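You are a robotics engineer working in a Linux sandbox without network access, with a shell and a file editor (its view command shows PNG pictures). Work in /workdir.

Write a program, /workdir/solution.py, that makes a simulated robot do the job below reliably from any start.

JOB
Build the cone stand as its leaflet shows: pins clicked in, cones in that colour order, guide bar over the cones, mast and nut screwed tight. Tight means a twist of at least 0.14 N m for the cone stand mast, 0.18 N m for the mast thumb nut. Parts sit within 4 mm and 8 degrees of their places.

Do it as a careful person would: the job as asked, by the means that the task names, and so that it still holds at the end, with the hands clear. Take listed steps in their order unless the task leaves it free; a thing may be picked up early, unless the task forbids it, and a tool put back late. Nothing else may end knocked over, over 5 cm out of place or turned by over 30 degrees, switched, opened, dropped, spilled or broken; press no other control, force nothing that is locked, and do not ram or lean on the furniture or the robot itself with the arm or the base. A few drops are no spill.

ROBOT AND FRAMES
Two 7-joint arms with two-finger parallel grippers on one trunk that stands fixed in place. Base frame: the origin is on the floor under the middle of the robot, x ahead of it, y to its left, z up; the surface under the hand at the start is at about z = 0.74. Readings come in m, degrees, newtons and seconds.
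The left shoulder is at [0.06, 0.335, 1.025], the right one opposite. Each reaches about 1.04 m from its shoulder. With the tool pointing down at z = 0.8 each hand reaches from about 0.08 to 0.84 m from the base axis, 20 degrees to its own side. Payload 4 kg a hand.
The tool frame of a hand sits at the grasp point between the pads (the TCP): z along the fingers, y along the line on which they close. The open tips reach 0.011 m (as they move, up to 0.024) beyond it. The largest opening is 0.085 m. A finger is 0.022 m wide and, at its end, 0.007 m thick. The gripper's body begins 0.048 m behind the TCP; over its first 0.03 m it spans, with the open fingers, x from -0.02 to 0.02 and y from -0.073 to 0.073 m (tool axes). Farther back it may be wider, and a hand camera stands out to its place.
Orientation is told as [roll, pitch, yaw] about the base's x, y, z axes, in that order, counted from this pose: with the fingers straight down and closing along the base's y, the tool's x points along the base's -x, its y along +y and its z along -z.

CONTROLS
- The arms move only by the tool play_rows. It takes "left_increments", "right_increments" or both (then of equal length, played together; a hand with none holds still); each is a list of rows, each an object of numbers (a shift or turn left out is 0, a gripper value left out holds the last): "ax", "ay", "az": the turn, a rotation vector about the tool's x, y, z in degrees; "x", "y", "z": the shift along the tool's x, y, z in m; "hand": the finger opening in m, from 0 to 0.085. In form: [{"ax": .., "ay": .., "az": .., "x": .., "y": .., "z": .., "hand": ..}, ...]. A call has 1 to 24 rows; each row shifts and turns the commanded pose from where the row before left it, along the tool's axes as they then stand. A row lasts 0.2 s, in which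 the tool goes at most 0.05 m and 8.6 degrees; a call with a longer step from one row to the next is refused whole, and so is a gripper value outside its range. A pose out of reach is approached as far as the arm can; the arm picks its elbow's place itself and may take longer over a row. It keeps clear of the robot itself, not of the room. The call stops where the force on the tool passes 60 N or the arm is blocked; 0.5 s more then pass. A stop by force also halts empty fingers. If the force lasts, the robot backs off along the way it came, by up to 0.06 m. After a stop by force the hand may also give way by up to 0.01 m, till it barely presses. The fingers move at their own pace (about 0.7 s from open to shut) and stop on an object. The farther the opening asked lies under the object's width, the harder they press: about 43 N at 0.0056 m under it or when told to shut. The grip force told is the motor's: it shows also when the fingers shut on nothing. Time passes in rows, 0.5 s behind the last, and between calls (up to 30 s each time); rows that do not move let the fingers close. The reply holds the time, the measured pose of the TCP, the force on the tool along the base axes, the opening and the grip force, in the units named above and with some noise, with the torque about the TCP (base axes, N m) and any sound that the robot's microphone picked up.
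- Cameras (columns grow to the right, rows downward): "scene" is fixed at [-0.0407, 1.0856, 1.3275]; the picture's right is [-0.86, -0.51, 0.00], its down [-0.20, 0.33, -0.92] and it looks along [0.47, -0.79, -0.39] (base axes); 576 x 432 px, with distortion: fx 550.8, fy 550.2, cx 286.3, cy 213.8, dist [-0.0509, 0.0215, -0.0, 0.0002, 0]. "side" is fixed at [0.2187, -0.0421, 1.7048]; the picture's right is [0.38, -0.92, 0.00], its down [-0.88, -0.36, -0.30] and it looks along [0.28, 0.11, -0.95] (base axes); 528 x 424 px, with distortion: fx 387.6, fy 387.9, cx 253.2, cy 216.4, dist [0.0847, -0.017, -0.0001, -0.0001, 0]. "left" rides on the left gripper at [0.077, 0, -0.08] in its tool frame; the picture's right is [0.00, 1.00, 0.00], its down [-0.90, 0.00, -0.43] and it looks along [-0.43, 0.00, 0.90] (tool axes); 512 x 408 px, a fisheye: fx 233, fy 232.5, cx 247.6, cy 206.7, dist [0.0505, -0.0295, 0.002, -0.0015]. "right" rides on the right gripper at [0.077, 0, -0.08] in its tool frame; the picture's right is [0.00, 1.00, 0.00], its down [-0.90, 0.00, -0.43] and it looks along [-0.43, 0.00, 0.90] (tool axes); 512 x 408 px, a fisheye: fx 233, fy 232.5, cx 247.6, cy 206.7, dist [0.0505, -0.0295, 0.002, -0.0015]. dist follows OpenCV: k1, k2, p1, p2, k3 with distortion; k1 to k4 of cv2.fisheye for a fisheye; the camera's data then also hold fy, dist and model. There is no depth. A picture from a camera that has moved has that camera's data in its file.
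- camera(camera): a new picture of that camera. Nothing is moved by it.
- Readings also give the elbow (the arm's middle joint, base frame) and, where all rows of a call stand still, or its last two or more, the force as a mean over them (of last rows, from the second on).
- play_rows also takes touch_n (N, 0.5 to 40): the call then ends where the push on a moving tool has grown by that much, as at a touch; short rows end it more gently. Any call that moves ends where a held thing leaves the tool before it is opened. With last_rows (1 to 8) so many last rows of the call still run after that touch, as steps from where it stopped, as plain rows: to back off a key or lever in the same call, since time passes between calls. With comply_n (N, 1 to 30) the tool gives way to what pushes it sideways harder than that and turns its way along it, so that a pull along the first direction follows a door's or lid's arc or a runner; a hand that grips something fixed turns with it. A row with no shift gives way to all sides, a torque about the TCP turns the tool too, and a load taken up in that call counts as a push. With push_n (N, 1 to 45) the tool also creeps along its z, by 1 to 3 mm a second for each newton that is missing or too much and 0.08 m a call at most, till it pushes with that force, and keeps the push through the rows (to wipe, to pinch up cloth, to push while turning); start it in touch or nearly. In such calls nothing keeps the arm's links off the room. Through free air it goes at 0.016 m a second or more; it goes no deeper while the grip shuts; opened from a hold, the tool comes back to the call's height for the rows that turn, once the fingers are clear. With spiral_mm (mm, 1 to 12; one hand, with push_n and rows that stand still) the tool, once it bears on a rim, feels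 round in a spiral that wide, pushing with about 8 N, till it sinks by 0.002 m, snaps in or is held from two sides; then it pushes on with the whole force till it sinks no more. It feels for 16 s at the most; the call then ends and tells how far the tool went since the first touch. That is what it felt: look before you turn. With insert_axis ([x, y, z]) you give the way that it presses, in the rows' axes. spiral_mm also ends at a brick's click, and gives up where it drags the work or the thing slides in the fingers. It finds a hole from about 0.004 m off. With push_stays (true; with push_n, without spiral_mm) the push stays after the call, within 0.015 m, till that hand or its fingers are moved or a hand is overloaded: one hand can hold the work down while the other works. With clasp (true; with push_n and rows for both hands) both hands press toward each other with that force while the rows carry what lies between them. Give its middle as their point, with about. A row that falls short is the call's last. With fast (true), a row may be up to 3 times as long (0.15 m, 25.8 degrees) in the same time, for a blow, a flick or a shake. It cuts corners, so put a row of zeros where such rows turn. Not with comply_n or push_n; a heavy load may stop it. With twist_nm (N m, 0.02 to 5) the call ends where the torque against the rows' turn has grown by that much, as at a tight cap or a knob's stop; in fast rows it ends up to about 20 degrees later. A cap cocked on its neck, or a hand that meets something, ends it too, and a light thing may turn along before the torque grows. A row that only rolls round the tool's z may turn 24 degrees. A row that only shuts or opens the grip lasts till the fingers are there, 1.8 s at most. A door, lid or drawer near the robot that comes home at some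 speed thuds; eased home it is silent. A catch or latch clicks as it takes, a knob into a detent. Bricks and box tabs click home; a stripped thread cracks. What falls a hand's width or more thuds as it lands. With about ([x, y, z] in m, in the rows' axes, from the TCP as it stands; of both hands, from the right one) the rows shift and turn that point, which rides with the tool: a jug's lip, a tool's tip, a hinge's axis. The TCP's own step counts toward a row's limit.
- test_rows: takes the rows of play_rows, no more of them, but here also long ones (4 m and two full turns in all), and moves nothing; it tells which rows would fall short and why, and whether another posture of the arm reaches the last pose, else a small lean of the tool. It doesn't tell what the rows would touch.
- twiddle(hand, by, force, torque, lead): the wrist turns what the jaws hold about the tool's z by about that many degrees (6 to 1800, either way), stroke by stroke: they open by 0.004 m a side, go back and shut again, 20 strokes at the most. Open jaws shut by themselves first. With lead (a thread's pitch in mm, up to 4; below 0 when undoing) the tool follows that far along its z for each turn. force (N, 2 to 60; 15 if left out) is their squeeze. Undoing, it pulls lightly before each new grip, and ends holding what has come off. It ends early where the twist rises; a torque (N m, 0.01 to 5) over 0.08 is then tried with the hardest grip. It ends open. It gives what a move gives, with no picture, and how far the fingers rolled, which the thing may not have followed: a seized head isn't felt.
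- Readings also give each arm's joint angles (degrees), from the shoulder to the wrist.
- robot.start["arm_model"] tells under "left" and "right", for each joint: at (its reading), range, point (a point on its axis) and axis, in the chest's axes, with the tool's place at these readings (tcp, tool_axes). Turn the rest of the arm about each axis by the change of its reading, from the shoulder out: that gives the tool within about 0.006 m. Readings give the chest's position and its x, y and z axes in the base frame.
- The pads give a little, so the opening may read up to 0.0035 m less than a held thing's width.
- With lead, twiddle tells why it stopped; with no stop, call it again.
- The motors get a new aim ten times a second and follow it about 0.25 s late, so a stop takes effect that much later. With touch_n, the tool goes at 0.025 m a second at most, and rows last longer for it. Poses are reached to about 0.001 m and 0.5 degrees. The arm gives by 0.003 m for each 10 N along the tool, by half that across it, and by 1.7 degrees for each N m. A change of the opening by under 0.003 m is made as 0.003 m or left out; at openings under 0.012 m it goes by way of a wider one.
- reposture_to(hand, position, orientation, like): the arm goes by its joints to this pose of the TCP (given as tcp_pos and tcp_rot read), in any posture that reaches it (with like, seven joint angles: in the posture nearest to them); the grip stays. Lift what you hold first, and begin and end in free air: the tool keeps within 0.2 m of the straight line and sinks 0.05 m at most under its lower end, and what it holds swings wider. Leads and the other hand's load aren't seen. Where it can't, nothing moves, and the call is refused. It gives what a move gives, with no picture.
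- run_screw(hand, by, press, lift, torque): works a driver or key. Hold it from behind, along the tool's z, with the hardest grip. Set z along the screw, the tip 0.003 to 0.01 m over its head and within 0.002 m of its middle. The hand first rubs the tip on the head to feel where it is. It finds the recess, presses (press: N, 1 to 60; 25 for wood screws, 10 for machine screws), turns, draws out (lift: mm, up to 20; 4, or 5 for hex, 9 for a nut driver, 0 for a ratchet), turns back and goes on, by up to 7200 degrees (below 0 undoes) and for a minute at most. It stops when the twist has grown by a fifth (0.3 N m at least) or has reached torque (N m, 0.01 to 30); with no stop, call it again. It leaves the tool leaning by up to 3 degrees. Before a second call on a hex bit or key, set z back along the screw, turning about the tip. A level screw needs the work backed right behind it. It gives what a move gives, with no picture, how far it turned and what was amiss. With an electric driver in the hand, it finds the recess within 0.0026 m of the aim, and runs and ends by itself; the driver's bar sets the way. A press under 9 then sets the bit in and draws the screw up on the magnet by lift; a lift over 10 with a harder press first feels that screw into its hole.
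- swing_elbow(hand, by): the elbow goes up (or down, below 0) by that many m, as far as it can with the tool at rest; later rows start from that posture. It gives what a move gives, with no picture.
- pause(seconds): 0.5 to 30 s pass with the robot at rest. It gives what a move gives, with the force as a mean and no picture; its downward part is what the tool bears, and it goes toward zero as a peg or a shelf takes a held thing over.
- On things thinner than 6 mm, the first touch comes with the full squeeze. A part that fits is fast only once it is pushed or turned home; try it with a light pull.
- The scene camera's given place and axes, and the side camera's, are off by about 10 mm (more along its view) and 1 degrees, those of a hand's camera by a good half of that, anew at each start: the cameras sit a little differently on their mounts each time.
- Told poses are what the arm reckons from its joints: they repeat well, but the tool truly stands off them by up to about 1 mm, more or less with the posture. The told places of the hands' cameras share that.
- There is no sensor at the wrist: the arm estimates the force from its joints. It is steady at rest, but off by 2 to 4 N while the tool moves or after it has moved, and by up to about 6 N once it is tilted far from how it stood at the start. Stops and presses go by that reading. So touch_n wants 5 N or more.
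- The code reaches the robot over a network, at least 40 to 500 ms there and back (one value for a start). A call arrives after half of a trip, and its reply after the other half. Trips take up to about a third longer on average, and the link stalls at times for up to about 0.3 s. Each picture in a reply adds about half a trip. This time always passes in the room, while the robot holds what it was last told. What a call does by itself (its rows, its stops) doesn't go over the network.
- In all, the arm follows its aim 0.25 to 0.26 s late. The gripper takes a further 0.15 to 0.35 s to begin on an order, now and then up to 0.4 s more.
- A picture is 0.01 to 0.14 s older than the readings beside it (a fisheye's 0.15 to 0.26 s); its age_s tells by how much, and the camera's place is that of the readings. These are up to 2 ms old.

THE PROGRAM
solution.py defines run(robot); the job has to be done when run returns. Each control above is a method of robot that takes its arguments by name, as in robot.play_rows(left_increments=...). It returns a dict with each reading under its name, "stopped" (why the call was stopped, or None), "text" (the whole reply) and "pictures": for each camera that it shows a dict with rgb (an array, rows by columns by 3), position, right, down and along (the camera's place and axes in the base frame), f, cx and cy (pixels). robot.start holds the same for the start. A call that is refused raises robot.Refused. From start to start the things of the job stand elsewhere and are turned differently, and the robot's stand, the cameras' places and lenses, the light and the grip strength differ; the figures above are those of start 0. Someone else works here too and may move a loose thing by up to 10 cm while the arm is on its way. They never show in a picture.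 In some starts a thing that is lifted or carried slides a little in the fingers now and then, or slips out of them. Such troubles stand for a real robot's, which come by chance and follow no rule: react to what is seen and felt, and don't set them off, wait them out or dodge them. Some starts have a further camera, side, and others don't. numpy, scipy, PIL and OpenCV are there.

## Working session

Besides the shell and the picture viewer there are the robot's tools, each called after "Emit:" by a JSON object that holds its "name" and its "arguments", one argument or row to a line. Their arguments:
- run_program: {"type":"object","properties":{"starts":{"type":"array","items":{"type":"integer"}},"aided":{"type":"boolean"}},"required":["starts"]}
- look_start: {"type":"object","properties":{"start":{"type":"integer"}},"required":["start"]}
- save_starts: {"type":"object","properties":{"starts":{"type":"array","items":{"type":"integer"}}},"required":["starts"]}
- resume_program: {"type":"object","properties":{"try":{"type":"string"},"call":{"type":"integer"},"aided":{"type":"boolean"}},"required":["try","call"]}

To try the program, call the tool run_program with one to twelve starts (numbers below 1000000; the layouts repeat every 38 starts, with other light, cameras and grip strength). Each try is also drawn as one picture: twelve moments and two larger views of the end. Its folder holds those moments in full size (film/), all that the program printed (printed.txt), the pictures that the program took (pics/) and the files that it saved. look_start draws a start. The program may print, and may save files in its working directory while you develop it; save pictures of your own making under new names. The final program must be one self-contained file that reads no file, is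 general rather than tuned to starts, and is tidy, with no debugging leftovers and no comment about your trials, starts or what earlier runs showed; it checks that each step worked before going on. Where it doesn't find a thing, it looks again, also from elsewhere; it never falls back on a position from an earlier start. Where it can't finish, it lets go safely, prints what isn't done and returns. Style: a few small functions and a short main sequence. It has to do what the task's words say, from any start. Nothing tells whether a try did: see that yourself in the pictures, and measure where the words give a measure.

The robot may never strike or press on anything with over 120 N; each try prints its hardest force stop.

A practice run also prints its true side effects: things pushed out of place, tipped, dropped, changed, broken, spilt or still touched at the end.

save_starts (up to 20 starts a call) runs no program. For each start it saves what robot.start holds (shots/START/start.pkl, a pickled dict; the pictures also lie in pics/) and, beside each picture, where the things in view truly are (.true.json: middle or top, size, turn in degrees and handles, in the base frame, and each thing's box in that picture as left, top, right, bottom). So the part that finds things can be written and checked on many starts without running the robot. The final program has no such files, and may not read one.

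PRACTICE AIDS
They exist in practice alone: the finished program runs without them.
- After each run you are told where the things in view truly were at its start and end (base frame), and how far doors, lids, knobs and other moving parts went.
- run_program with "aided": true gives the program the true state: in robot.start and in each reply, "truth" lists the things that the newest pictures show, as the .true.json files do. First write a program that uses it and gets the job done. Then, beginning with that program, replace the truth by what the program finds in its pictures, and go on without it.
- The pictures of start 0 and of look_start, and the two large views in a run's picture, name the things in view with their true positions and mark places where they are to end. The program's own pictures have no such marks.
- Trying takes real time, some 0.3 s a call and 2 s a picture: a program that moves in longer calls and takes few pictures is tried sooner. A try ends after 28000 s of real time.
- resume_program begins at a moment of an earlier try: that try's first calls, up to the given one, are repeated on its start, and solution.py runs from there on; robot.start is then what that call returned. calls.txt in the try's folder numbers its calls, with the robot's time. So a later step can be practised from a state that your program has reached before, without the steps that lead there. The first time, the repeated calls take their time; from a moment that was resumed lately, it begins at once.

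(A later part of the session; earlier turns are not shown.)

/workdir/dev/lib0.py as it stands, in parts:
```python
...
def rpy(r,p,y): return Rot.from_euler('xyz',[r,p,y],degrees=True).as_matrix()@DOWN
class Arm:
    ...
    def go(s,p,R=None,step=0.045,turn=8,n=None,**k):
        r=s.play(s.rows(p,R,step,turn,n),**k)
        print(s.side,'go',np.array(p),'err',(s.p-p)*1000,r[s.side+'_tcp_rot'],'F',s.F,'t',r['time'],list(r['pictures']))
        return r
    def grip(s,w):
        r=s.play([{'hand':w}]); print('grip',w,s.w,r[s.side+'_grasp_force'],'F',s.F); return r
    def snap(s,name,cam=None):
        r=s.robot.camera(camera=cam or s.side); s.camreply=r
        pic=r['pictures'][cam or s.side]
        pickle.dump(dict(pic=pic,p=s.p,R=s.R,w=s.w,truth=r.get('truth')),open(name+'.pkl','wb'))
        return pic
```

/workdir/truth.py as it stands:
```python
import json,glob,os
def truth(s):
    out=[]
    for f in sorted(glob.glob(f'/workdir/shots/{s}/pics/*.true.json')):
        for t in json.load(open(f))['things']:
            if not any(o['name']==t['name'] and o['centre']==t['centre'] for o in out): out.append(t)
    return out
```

```bash
cd /workdir; ls runs/004_start0 runs/004_start0/*/; cat runs/004_start0/calls.txt | head -5 | cut -c1-300; cat > dev/cam.py <<'E'
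import numpy as np, cv2, pickle
def project(pic,P):
    P=np.asarray(P,float); d=P-pic['position']
    x,y,z=d@pic['right'],d@pic['down'],d@pic['along']
    k=pic['dist']
    if pic['model']=='fisheye':
        r=np.hypot(x,y)+1e-12; t=np.arctan2(r,z)
        s=t*(1+k[0]*t**2+k[1]*t**4+k[2]*t**6+k[3]*t**8)/r
        u,v=x*s,y*s
    else:
        x,y=x/z,y/z; r2=x*x+y*y; s=1+k[0]*r2+k[1]*r2**2+k[4]*r2**3
        u=x*s+2*k[2]*x*y+k[3]*(r2+2*x*x); v=y*s+k[2]*(r2+2*y*y)+2*k[3]*x*y
    return np.stack([pic['f']*u+pic['cx'],pic['fy']*v+pic['cy']],-1)
def rays(pic,uv):
    uv=np.asarray(uv,float); u=(uv[...,0]-pic['cx'])/pic['f']; v=(uv[...,1]-pic['cy'])/pic['fy']
    k=pic['dist']; r=np.hypot(u,v)+1e-12; t=r.copy()
    if pic['model']=='fisheye':
        for _ in range(12): t=r/(1+k[0]*t**2+k[1]*t**4+k[2]*t**6+k[3]*t**8)
        c=np.stack([u/r*np.sin(t),v/r*np.sin(t),np.cos(t)],-1)
    else:
        for _ in range(12): t=r/(1+k[0]*t**2+k[1]*t**4+k[4]*t**6)
        c=np.stack([u/r*t,v/r*t,np.ones_like(t)],-1); c/=np.linalg.norm(c,axis=-1,keepdims=True)
    return c@np.array([pic['right'],pic['down'],pic['along']])
def onplane(pic,uv,z):
    d=rays(pic,uv); return pic['position']+d*((z-pic['position'][2])/d[...,2])[...,None]
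def sample(pic,P,interp=cv2.INTER_CUBIC):
    uv=project(pic,P).astype(np.float32)
    return cv2.remap(pic['rgb'],uv[...,0],uv[...,1],interp)
def plane(pic,o,a,b,w,h,res):
    """picture of the plane through o (its middle) with right a and down b"""
    U,V=np.meshgrid((np.arange(int(w/res))+.5)*res-w/2,(np.arange(int(h/res))+.5)*res-h/2)
    return sample(pic,np.array(o)+U[...,None]*np.array(a)+V[...,None]*np.array(b))
def save(name,rgb): cv2.imwrite(name,np.ascontiguousarray(rgb[:,:,::-1]))
def load(f): return pickle.load(open(f,'rb'))
E
python3 -c "
import sys; sys.path.insert(0,'dev')
from cam import *
import glob
fs=sorted(glob.glob('runs/004_start0/**/s?.pkl',recursive=True)); print(fs)
ims=[]
for f in fs[:6]:
    ims.append(load(f)['pic']['rgb'][::-1,::-1])
save('tmp/a.png',np.vstack([np.hstack(ims[:3]),np.hstack(ims[3:])]))
"
```

```text
runs/004_start0:
calls.txt
film
film.png
pics
printed.txt
s0.pkl
s1.pkl
s2.pkl
s3.pkl
s4.pkl
s5.pkl
s6.pkl
solution.py

runs/004_start0/film/:
00_0s.png
01_0s.png
02_6s.png
03_6s.png
04_6s.png
05_6s.png
06_13s.png
07_13s.png
08_13s.png
09_13s.png
10_14s.png
11_14s.png

runs/004_start0/pics/:
000_left.json
000_left.png
000_right.json
000_right.png
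000_scene.json
000_scene.png
000_side.json
000_side.png
003_left.json
003_left.png
006_left.json
006_left.png
008_left.json
008_left.png
010_left.json
010_left.png
012_left.json
012_left.png
015_left.json
015_left.png
017_left.json
017_left.png
1 2.1 s play_rows
2 4.5 s play_rows
3 4.5 s camera
4 5.6 s play_rows
5 5.7 s camera
['runs/004_start0/s0.pkl', 'runs/004_start0/s1.pkl', 'runs/004_start0/s2.pkl', 'runs/004_start0/s3.pkl', 'runs/004_start0/s4.pkl', 'runs/004_start0/s5.pkl', 'runs/004_start0/s6.pkl']
```

View /workdir/tmp/a.png

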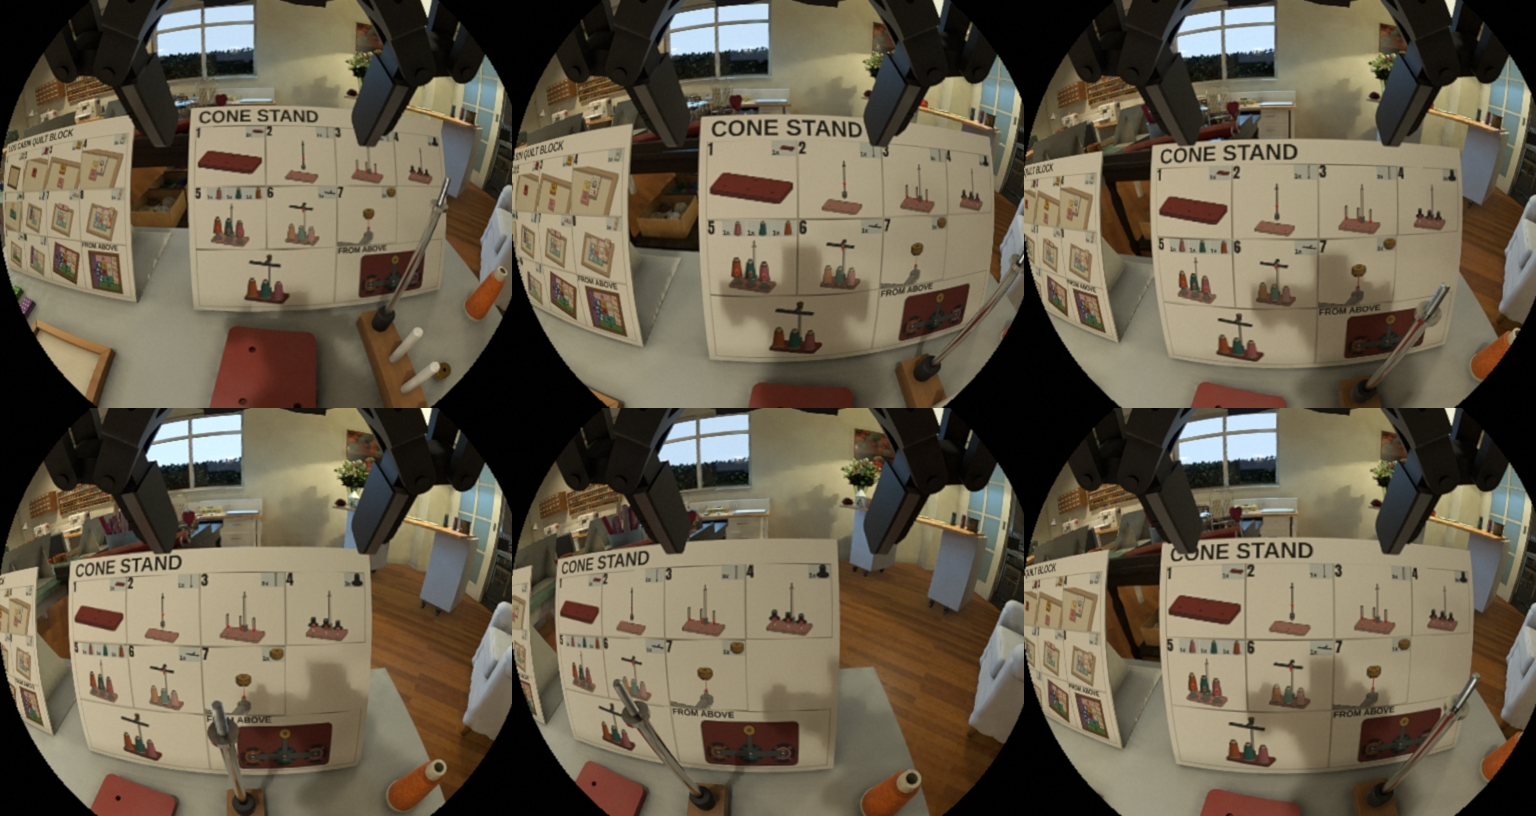

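```bash
cd /workdir; python3 -c "
import sys; sys.path.insert(0,'dev')
from cam import *
from scipy.optimize import least_squares
p=load('runs/004_start0/s6.pkl')['pic']
p2=load('runs/004_start0/s3.pkl')['pic']
t=np.radians(25)
o=np.array([0.7815+0.14*np.sin(t),0.138,0.74+0.14*np.cos(t)])
a=[0.017,-1,0]; b=[-np.sin(t),0,-np.cos(t)]
A=plane(p,o,a,b,0.46,0.32,0.0003)
B=plane(load('runs/004_start0/s4.pkl')['pic'],o,a,b,0.46,0.32,0.0003)
A[:,900:]=B[:,900:]
save('tmp/a.png',A)
"
```

```text
(no output)
```

View /workdir/tmp/a.png

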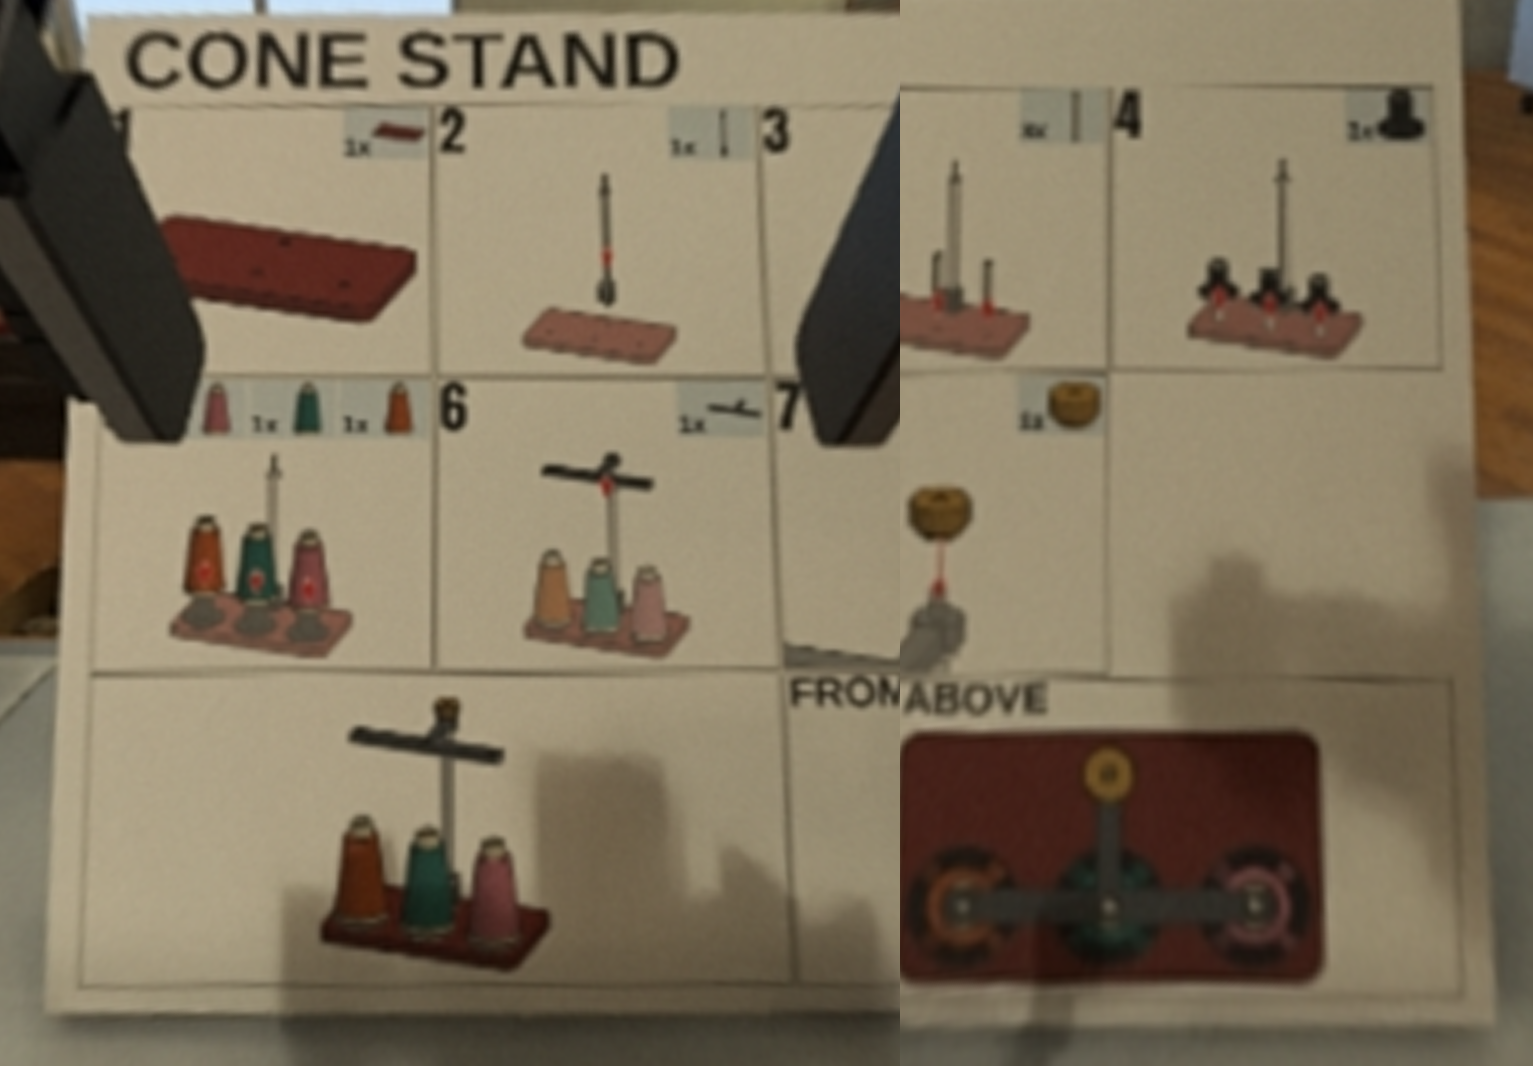

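```bash
cd /workdir; python3 -c "
import sys; sys.path.insert(0,'dev')
from cam import *
from truth import truth
t=np.radians(25)
ims=[]
for s in range(40):
    T={x['name']:x for x in truth(s)}
    st=load(f'shots/{s}/start.pkl')
    sg=1
    if 'cone stand leaflet' in T: c=T['cone stand leaflet']['centre'][:2]; sg=-1 if T['cone stand leaflet']['yaw']>0 else 1
    elif 'quilt block frame' in T: c=np.array(T['quilt block frame']['centre'][:2])+[0.27,-0.4]
    else: c=np.array([0.88,T['cone stand mast']['centre'][1]+0.04])
    o=np.array([c[0]+sg*(-0.0965+0.09*np.sin(t)),c[1]+sg*0.1,0.74+0.09*np.cos(t)])
    row=[plane(st['pictures'][cam],o,[0,-sg,0],[-sg*np.sin(t),0,-np.cos(t)],0.24,0.2,0.0012) for cam in ('side','scene')]
    im=np.hstack(row).copy(); cv2.putText(im,str(s),(3,15),0,0.6,(255,0,0),2); ims.append(im)
save('tmp/a.png',np.vstack([np.hstack(ims[i:i+5]) for i in range(0,40,5)]))
"
```

```text
(no output)
```

View /workdir/tmp/a.png

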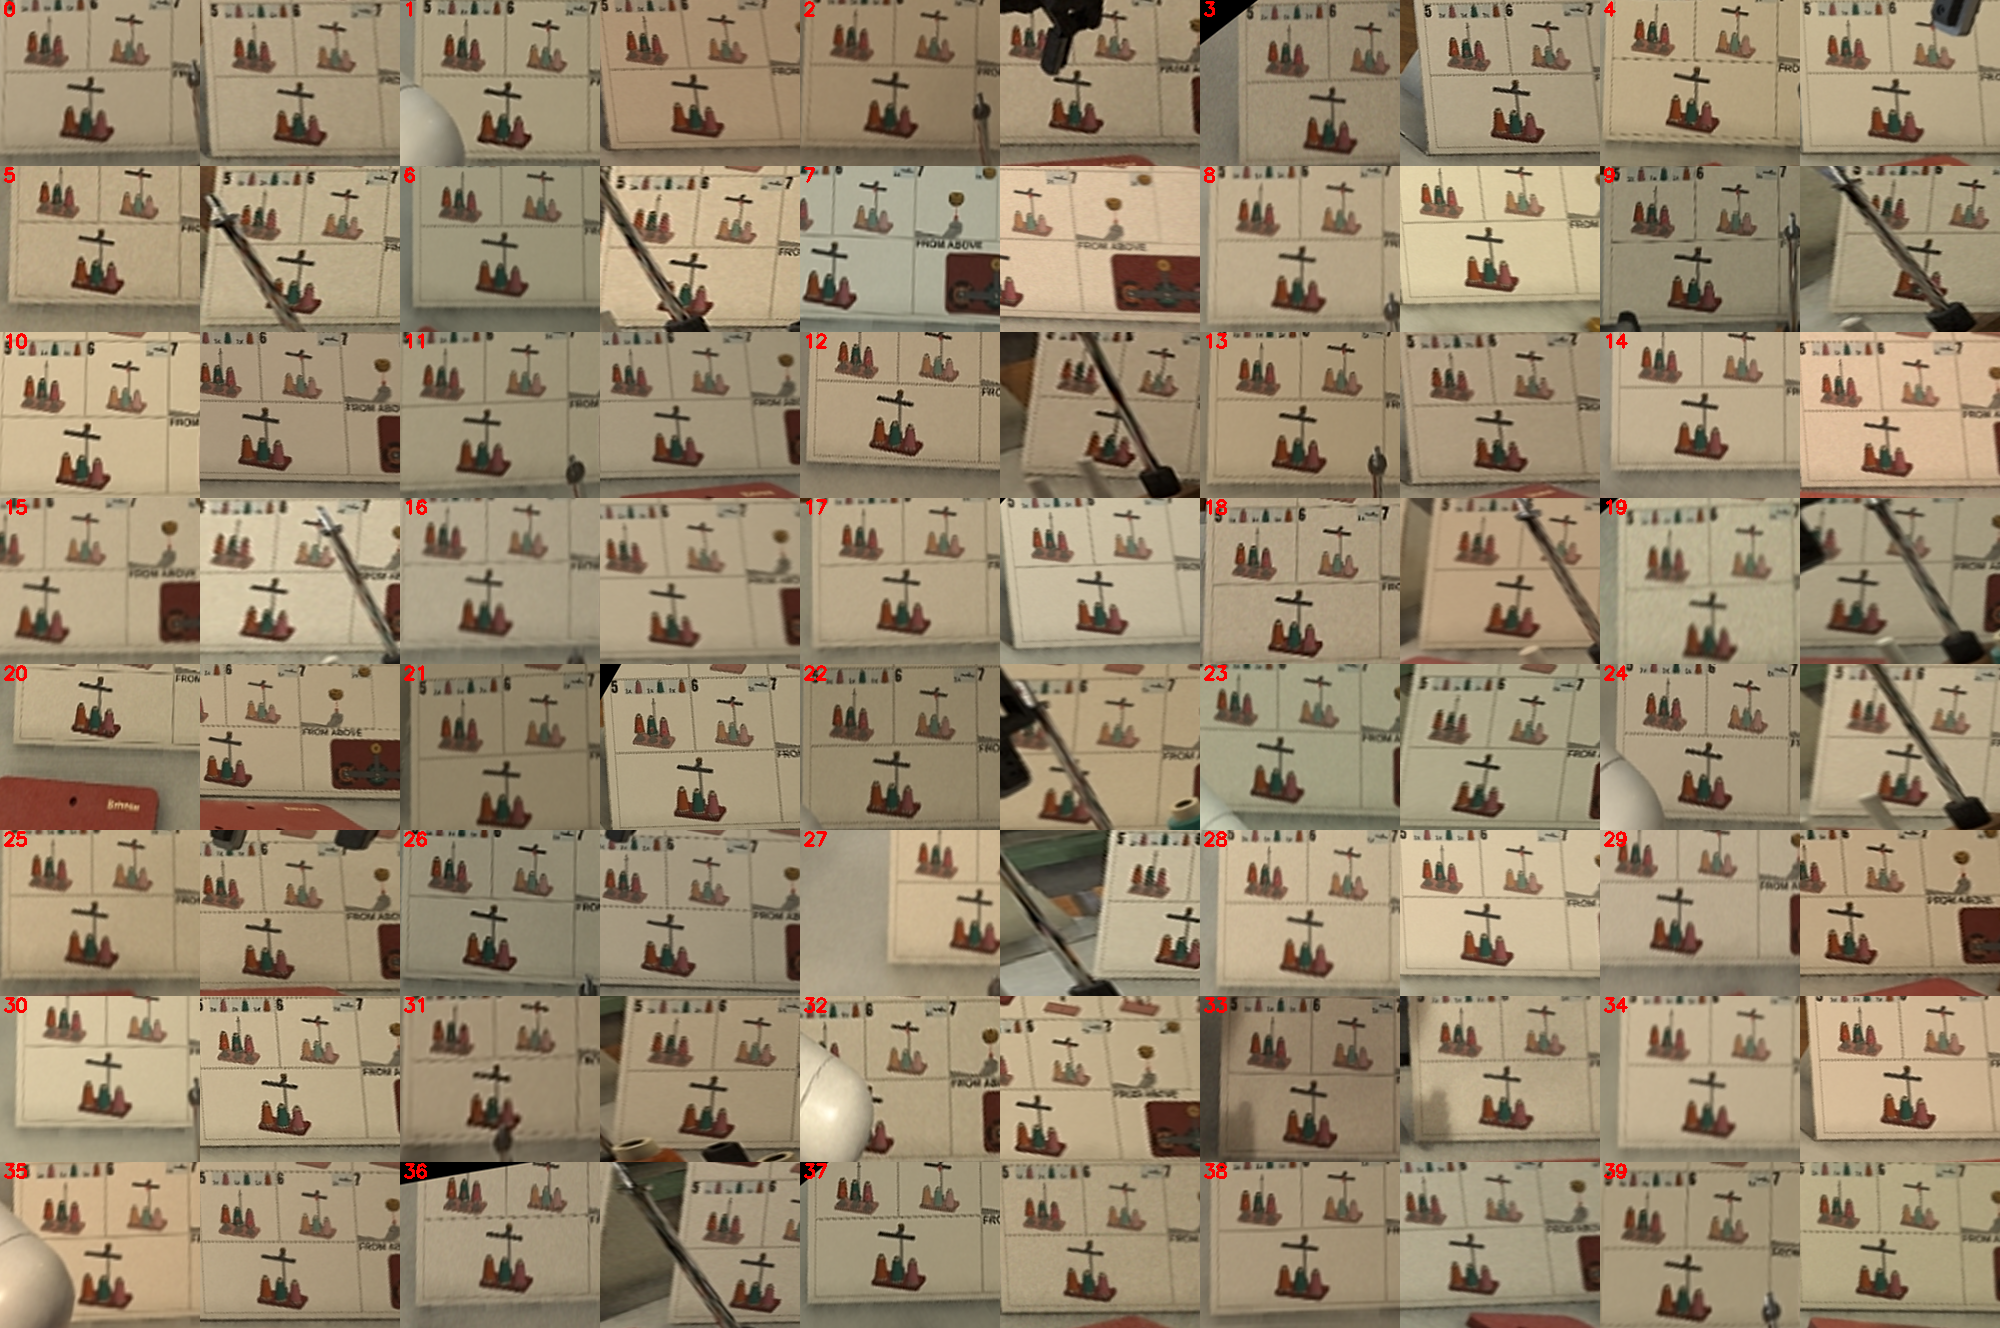

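```bash
cd /workdir; cat > dev/e2.py <<'E'
def run(robot):
    L=Arm(robot,'left');R=Arm(robot,'right')
    R.go([0.44,-0.35,1.08])
    for i,(p,o) in enumerate([([0.65,0.24,0.85],(0,0,0)),([0.62,0.24,0.79],(0,0,0)),([0.62,0.24,0.80],(0,0,90)),([0.41,0.317,0.79],(0,0,0)),([0.39,0.317,0.80],(0,0,90)),([0.49,0.105,0.83],(0,0,0)),
        ([0.48,0.17,0.9],(0,-20,-30)),([0.62,0.16,0.85],(0,-35,-90)),([0.729,0.15,0.85],(0,-35,-90)),([0.72,0.15,0.97],(0,-35,-90))]):
        L.go(p,rpy(*o)); L.snap(f'l{i}')
    L.go([0.6,0.3,1.05],rpy(0,0,0))
    L.go([0.45,0.1,1.0],rpy(0,0,0))
    for i,(p,o) in enumerate([([0.52,-0.136,0.86],(0,0,0)),([0.62,-0.113,0.89],(0,0,0)),([0.63,-0.02,0.89],(0,0,0)),([0.645,-0.005,0.80],(0,0,0)),([0.645,-0.005,0.92],(0,0,0)),([0.45,-0.1,0.95],(0,-60,90))]):
        R.go(p,rpy(*o)); R.snap(f'r{i}')
    L.go([0.45,0.1,1.0],rpy(0,0,-90));R.snap('r6')
    L.grip(0.01);R.snap('r7');L.snap('l10')
E
cat dev/lib0.py dev/e2.py > solution.py
```

```text
(no output)
```

Emit:
{"name": "run_program", "arguments": {
  "starts": [0],
  "aided": true
}}

```text
start 0: the program ran to its end; ended at 49 s after 40 calls; force stops 0; side effects: none; picture: runs/005_start0/film.png
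truly, at the start (base frame, m): cone stand base middle [0.64, 0.242, 0.748], turned 173.0 degrees; cone holder middle [0.504, -0.136, 0.762], turned -121.0 degrees; hemming thread cone middle [0.722, -0.131, 0.789], turned -26.0 degrees; cone holder middle [0.518, -0.015, 0.762], turned -178.0 degrees; hemming thread cone middle [0.606, -0.113, 0.789], turned -156.0 degrees; cone holder middle [0.465, 0.105, 0.762], turned 31.0 degrees; hemming thread cone middle [0.392, -0.048, 0.789], turned -34.0 degrees; thread guide bar middle [0.381, 0.317, 0.746], turned -7.0 degrees; cone stand mast middle [0.729, 0.084, 0.869], turned -86.0 degrees; spool pin middle [0.585, 0.075, 0.796], turned -86.0 degrees; spool pin middle [0.63, 0.078, 0.796], turned -86.0 degrees; spool pin middle [0.675, 0.081, 0.796], turned -86.0 degrees; mast thumb nut middle [0.638, 0.003, 0.747], turned 75.0 degrees; pin block middle [0.66, 0.08, 0.753], turned -86.0 degrees
truly, at the end (base frame, m): cone stand base middle [0.64, 0.242, 0.748], turned 173.0 degrees; cone holder middle [0.563, -0.156, 0.762], turned -122.0 degrees; hemming thread cone middle [0.722, -0.131, 0.789], turned -26.0 degrees; cone holder middle [0.518, -0.015, 0.762], turned -178.0 degrees; hemming thread cone middle [0.606, -0.113, 0.789], turned -156.0 degrees; cone holder middle [0.465, 0.105, 0.762], turned 31.0 degrees; hemming thread cone middle [0.392, -0.048, 0.789], turned -34.0 degrees; thread guide bar middle [0.381, 0.317, 0.746], turned -7.0 degrees; cone stand mast middle [0.729, 0.084, 0.869], turned -86.0 degrees; spool pin middle [0.585, 0.075, 0.796], turned -86.0 degrees; spool pin middle [0.63, 0.078, 0.796], turned -86.0 degrees; spool pin middle [0.675, 0.081, 0.796], turned -86.0 degrees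; mast thumb nut middle [0.638, 0.003, 0.747], turned 75.0 degrees; pin block middle [0.66, 0.08, 0.753], turned -86.0 degrees
right go [ 0.44 -0.35  1.08] err [-0.4 -0.4 -0.2] [0.1, 0.0, -0.1] F [ 1.1 -0.4 -0.8] t 1.7 []
left go [0.65 0.24 0.85] err [-0.3 -0.5  0.4] [0.0, 0.0, -0.1] F [-1.5  0.8 -0.1] t 4.6 []
left go [0.62 0.24 0.79] err [ 0.4  0.8 -1. ] [0.0, 0.0, -0.1] F [-0.7  1.5  0.8] t 6.4 []
left go [0.62 0.24 0.8 ] err [-0.2 -0.8  0.4] [0.1, 0.2, 90.3] F [-0.8  1.7  0.1] t 9.5 []
left go [0.41  0.317 0.79 ] err [-1.1  0.  -0.6] [0.0, -0.2, -0.2] F [-0.9 -0.2  0.3] t 12.5 []
left go [0.39  0.317 0.8  ] err [0.1 0.8 0.4] [0.0, -0.1, 90.5] F [ 0.6  1.2 -0.6] t 15.6 []
left go [0.49  0.105 0.83 ] err [-0.2 -1.3 -0.1] [0.2, 0.0, -0.3] F [-1.5  2.2 -0.5] t 18.7 []
left go [0.48 0.17 0.9 ] err [-0.5  1.1  0. ] [0.2, -20.3, -30.0] F [-0.3  0.   0.4] t 20.3 []
left go [0.62 0.16 0.85] err [-58.6   4.2  20.4] [-2.7, -29.0, -63.3] F [ 0.2  0.5 -0.2] t 22.7 []
left go [0.729 0.15  0.85 ] err [-166.    15.    18.5] [-2.8, -28.7, -63.3] F [ 0.5 -0.3  0.5] t 24.5 []
left go [0.72 0.15 0.97] err [-157.    15.1 -101.5] [-2.8, -28.7, -63.3] F [ 0.5 -0.3  0.6] t 25.3 []
left go [0.6  0.3  1.05] err [-0.1  0.4  0.5] [-0.3, -0.1, 0.0] F [-0.9  0.6 -1.5] t 27.8 []
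left go [0.45 0.1  1.  ] err [-0.9 -0.2 -0.9] [0.4, -0.1, 0.0] F [-0.6  1.9  1.1] t 29.5 []
right go [ 0.52  -0.136  0.86 ] err [0.  0.3 0.2] [0.0, 0.0, -0.1] F [ 0.5 -0.9  0.4] t 32.4 []
right go [ 0.62  -0.113  0.89 ] err [-0.2  0.  -0.4] [0.0, 0.1, -0.1] F [ 0.9  0.5 -0.3] t 33.8 []
right go [ 0.63 -0.02  0.89] err [-1.1  0.  -0.4] [-0.1, 0.1, 0.0] F [1.  0.2 1.2] t 35.2 []
right go [ 0.645 -0.005  0.8  ] err [ 0.7  0.  -0.4] [-0.1, 0.1, 0.0] F [1.1 1.4 1.5] t 36.6 []
right go [ 0.645 -0.005  0.92 ] err [-0.1 -0.2  0.2] [0.1, -0.2, 0.4] F [ 0.9 -0.8  0.3] t 38.6 []
right go [ 0.45 -0.1   0.95] err [26.1 13.7 -4.3] [9.4, -52.8, 71.0] F [-0.5  1.6  0.5] t 43.7 []
left go [0.45 0.1  1.  ] err [ 0.  -0.2 -0.8] [-0.2, -0.5, -86.1] F [-0.3  1.1 -0.8] t 46.8 []
grip 0.01 0.0105 0.1 F [-0.3  0.9 -0.7]
```

```bash
cd /workdir; cat > dev/show.py <<'E'
import sys; sys.path.insert(0,'/workdir/dev')
from cam import *
import glob
# show.py rundir cols scale names...
d=glob.glob('/workdir/runs/'+sys.argv[1]+'*')[0]; cols=int(sys.argv[2]); sc=float(sys.argv[3])
ims=[]
for n in sys.argv[4:]:
    if n.endswith('.png'): im=cv2.imread(glob.glob(f'{d}/**/{n}',recursive=True)[0])[:,:,::-1]; im=cv2.resize(im,(512,408))
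    else: im=load(f'{d}/{n}.pkl')['pic']['rgb']
    im=cv2.resize(im,None,fx=sc,fy=sc,interpolation=cv2.INTER_CUBIC)
    im=(255*(im/255.)**0.75).astype(np.uint8)
    cv2.putText(im,n,(3,18),0,0.6,(255,255,0),2); ims.append(im)
while len(ims)%cols: ims.append(ims[0]*0)
save('/workdir/tmp/a.png',np.vstack([np.hstack(ims[i:i+cols]) for i in range(0,len(ims),cols)]))
E
python3 dev/show.py 005 3 1.3 l0 l1 l2 l3 l4 l5 l6 l7 l10; cp tmp/a.png tmp/b.png;  python3 dev/show.py 005 3 1.3 r0 r1 r2 r3 r4 r5 r6 r7
```

```text
(no output)
```

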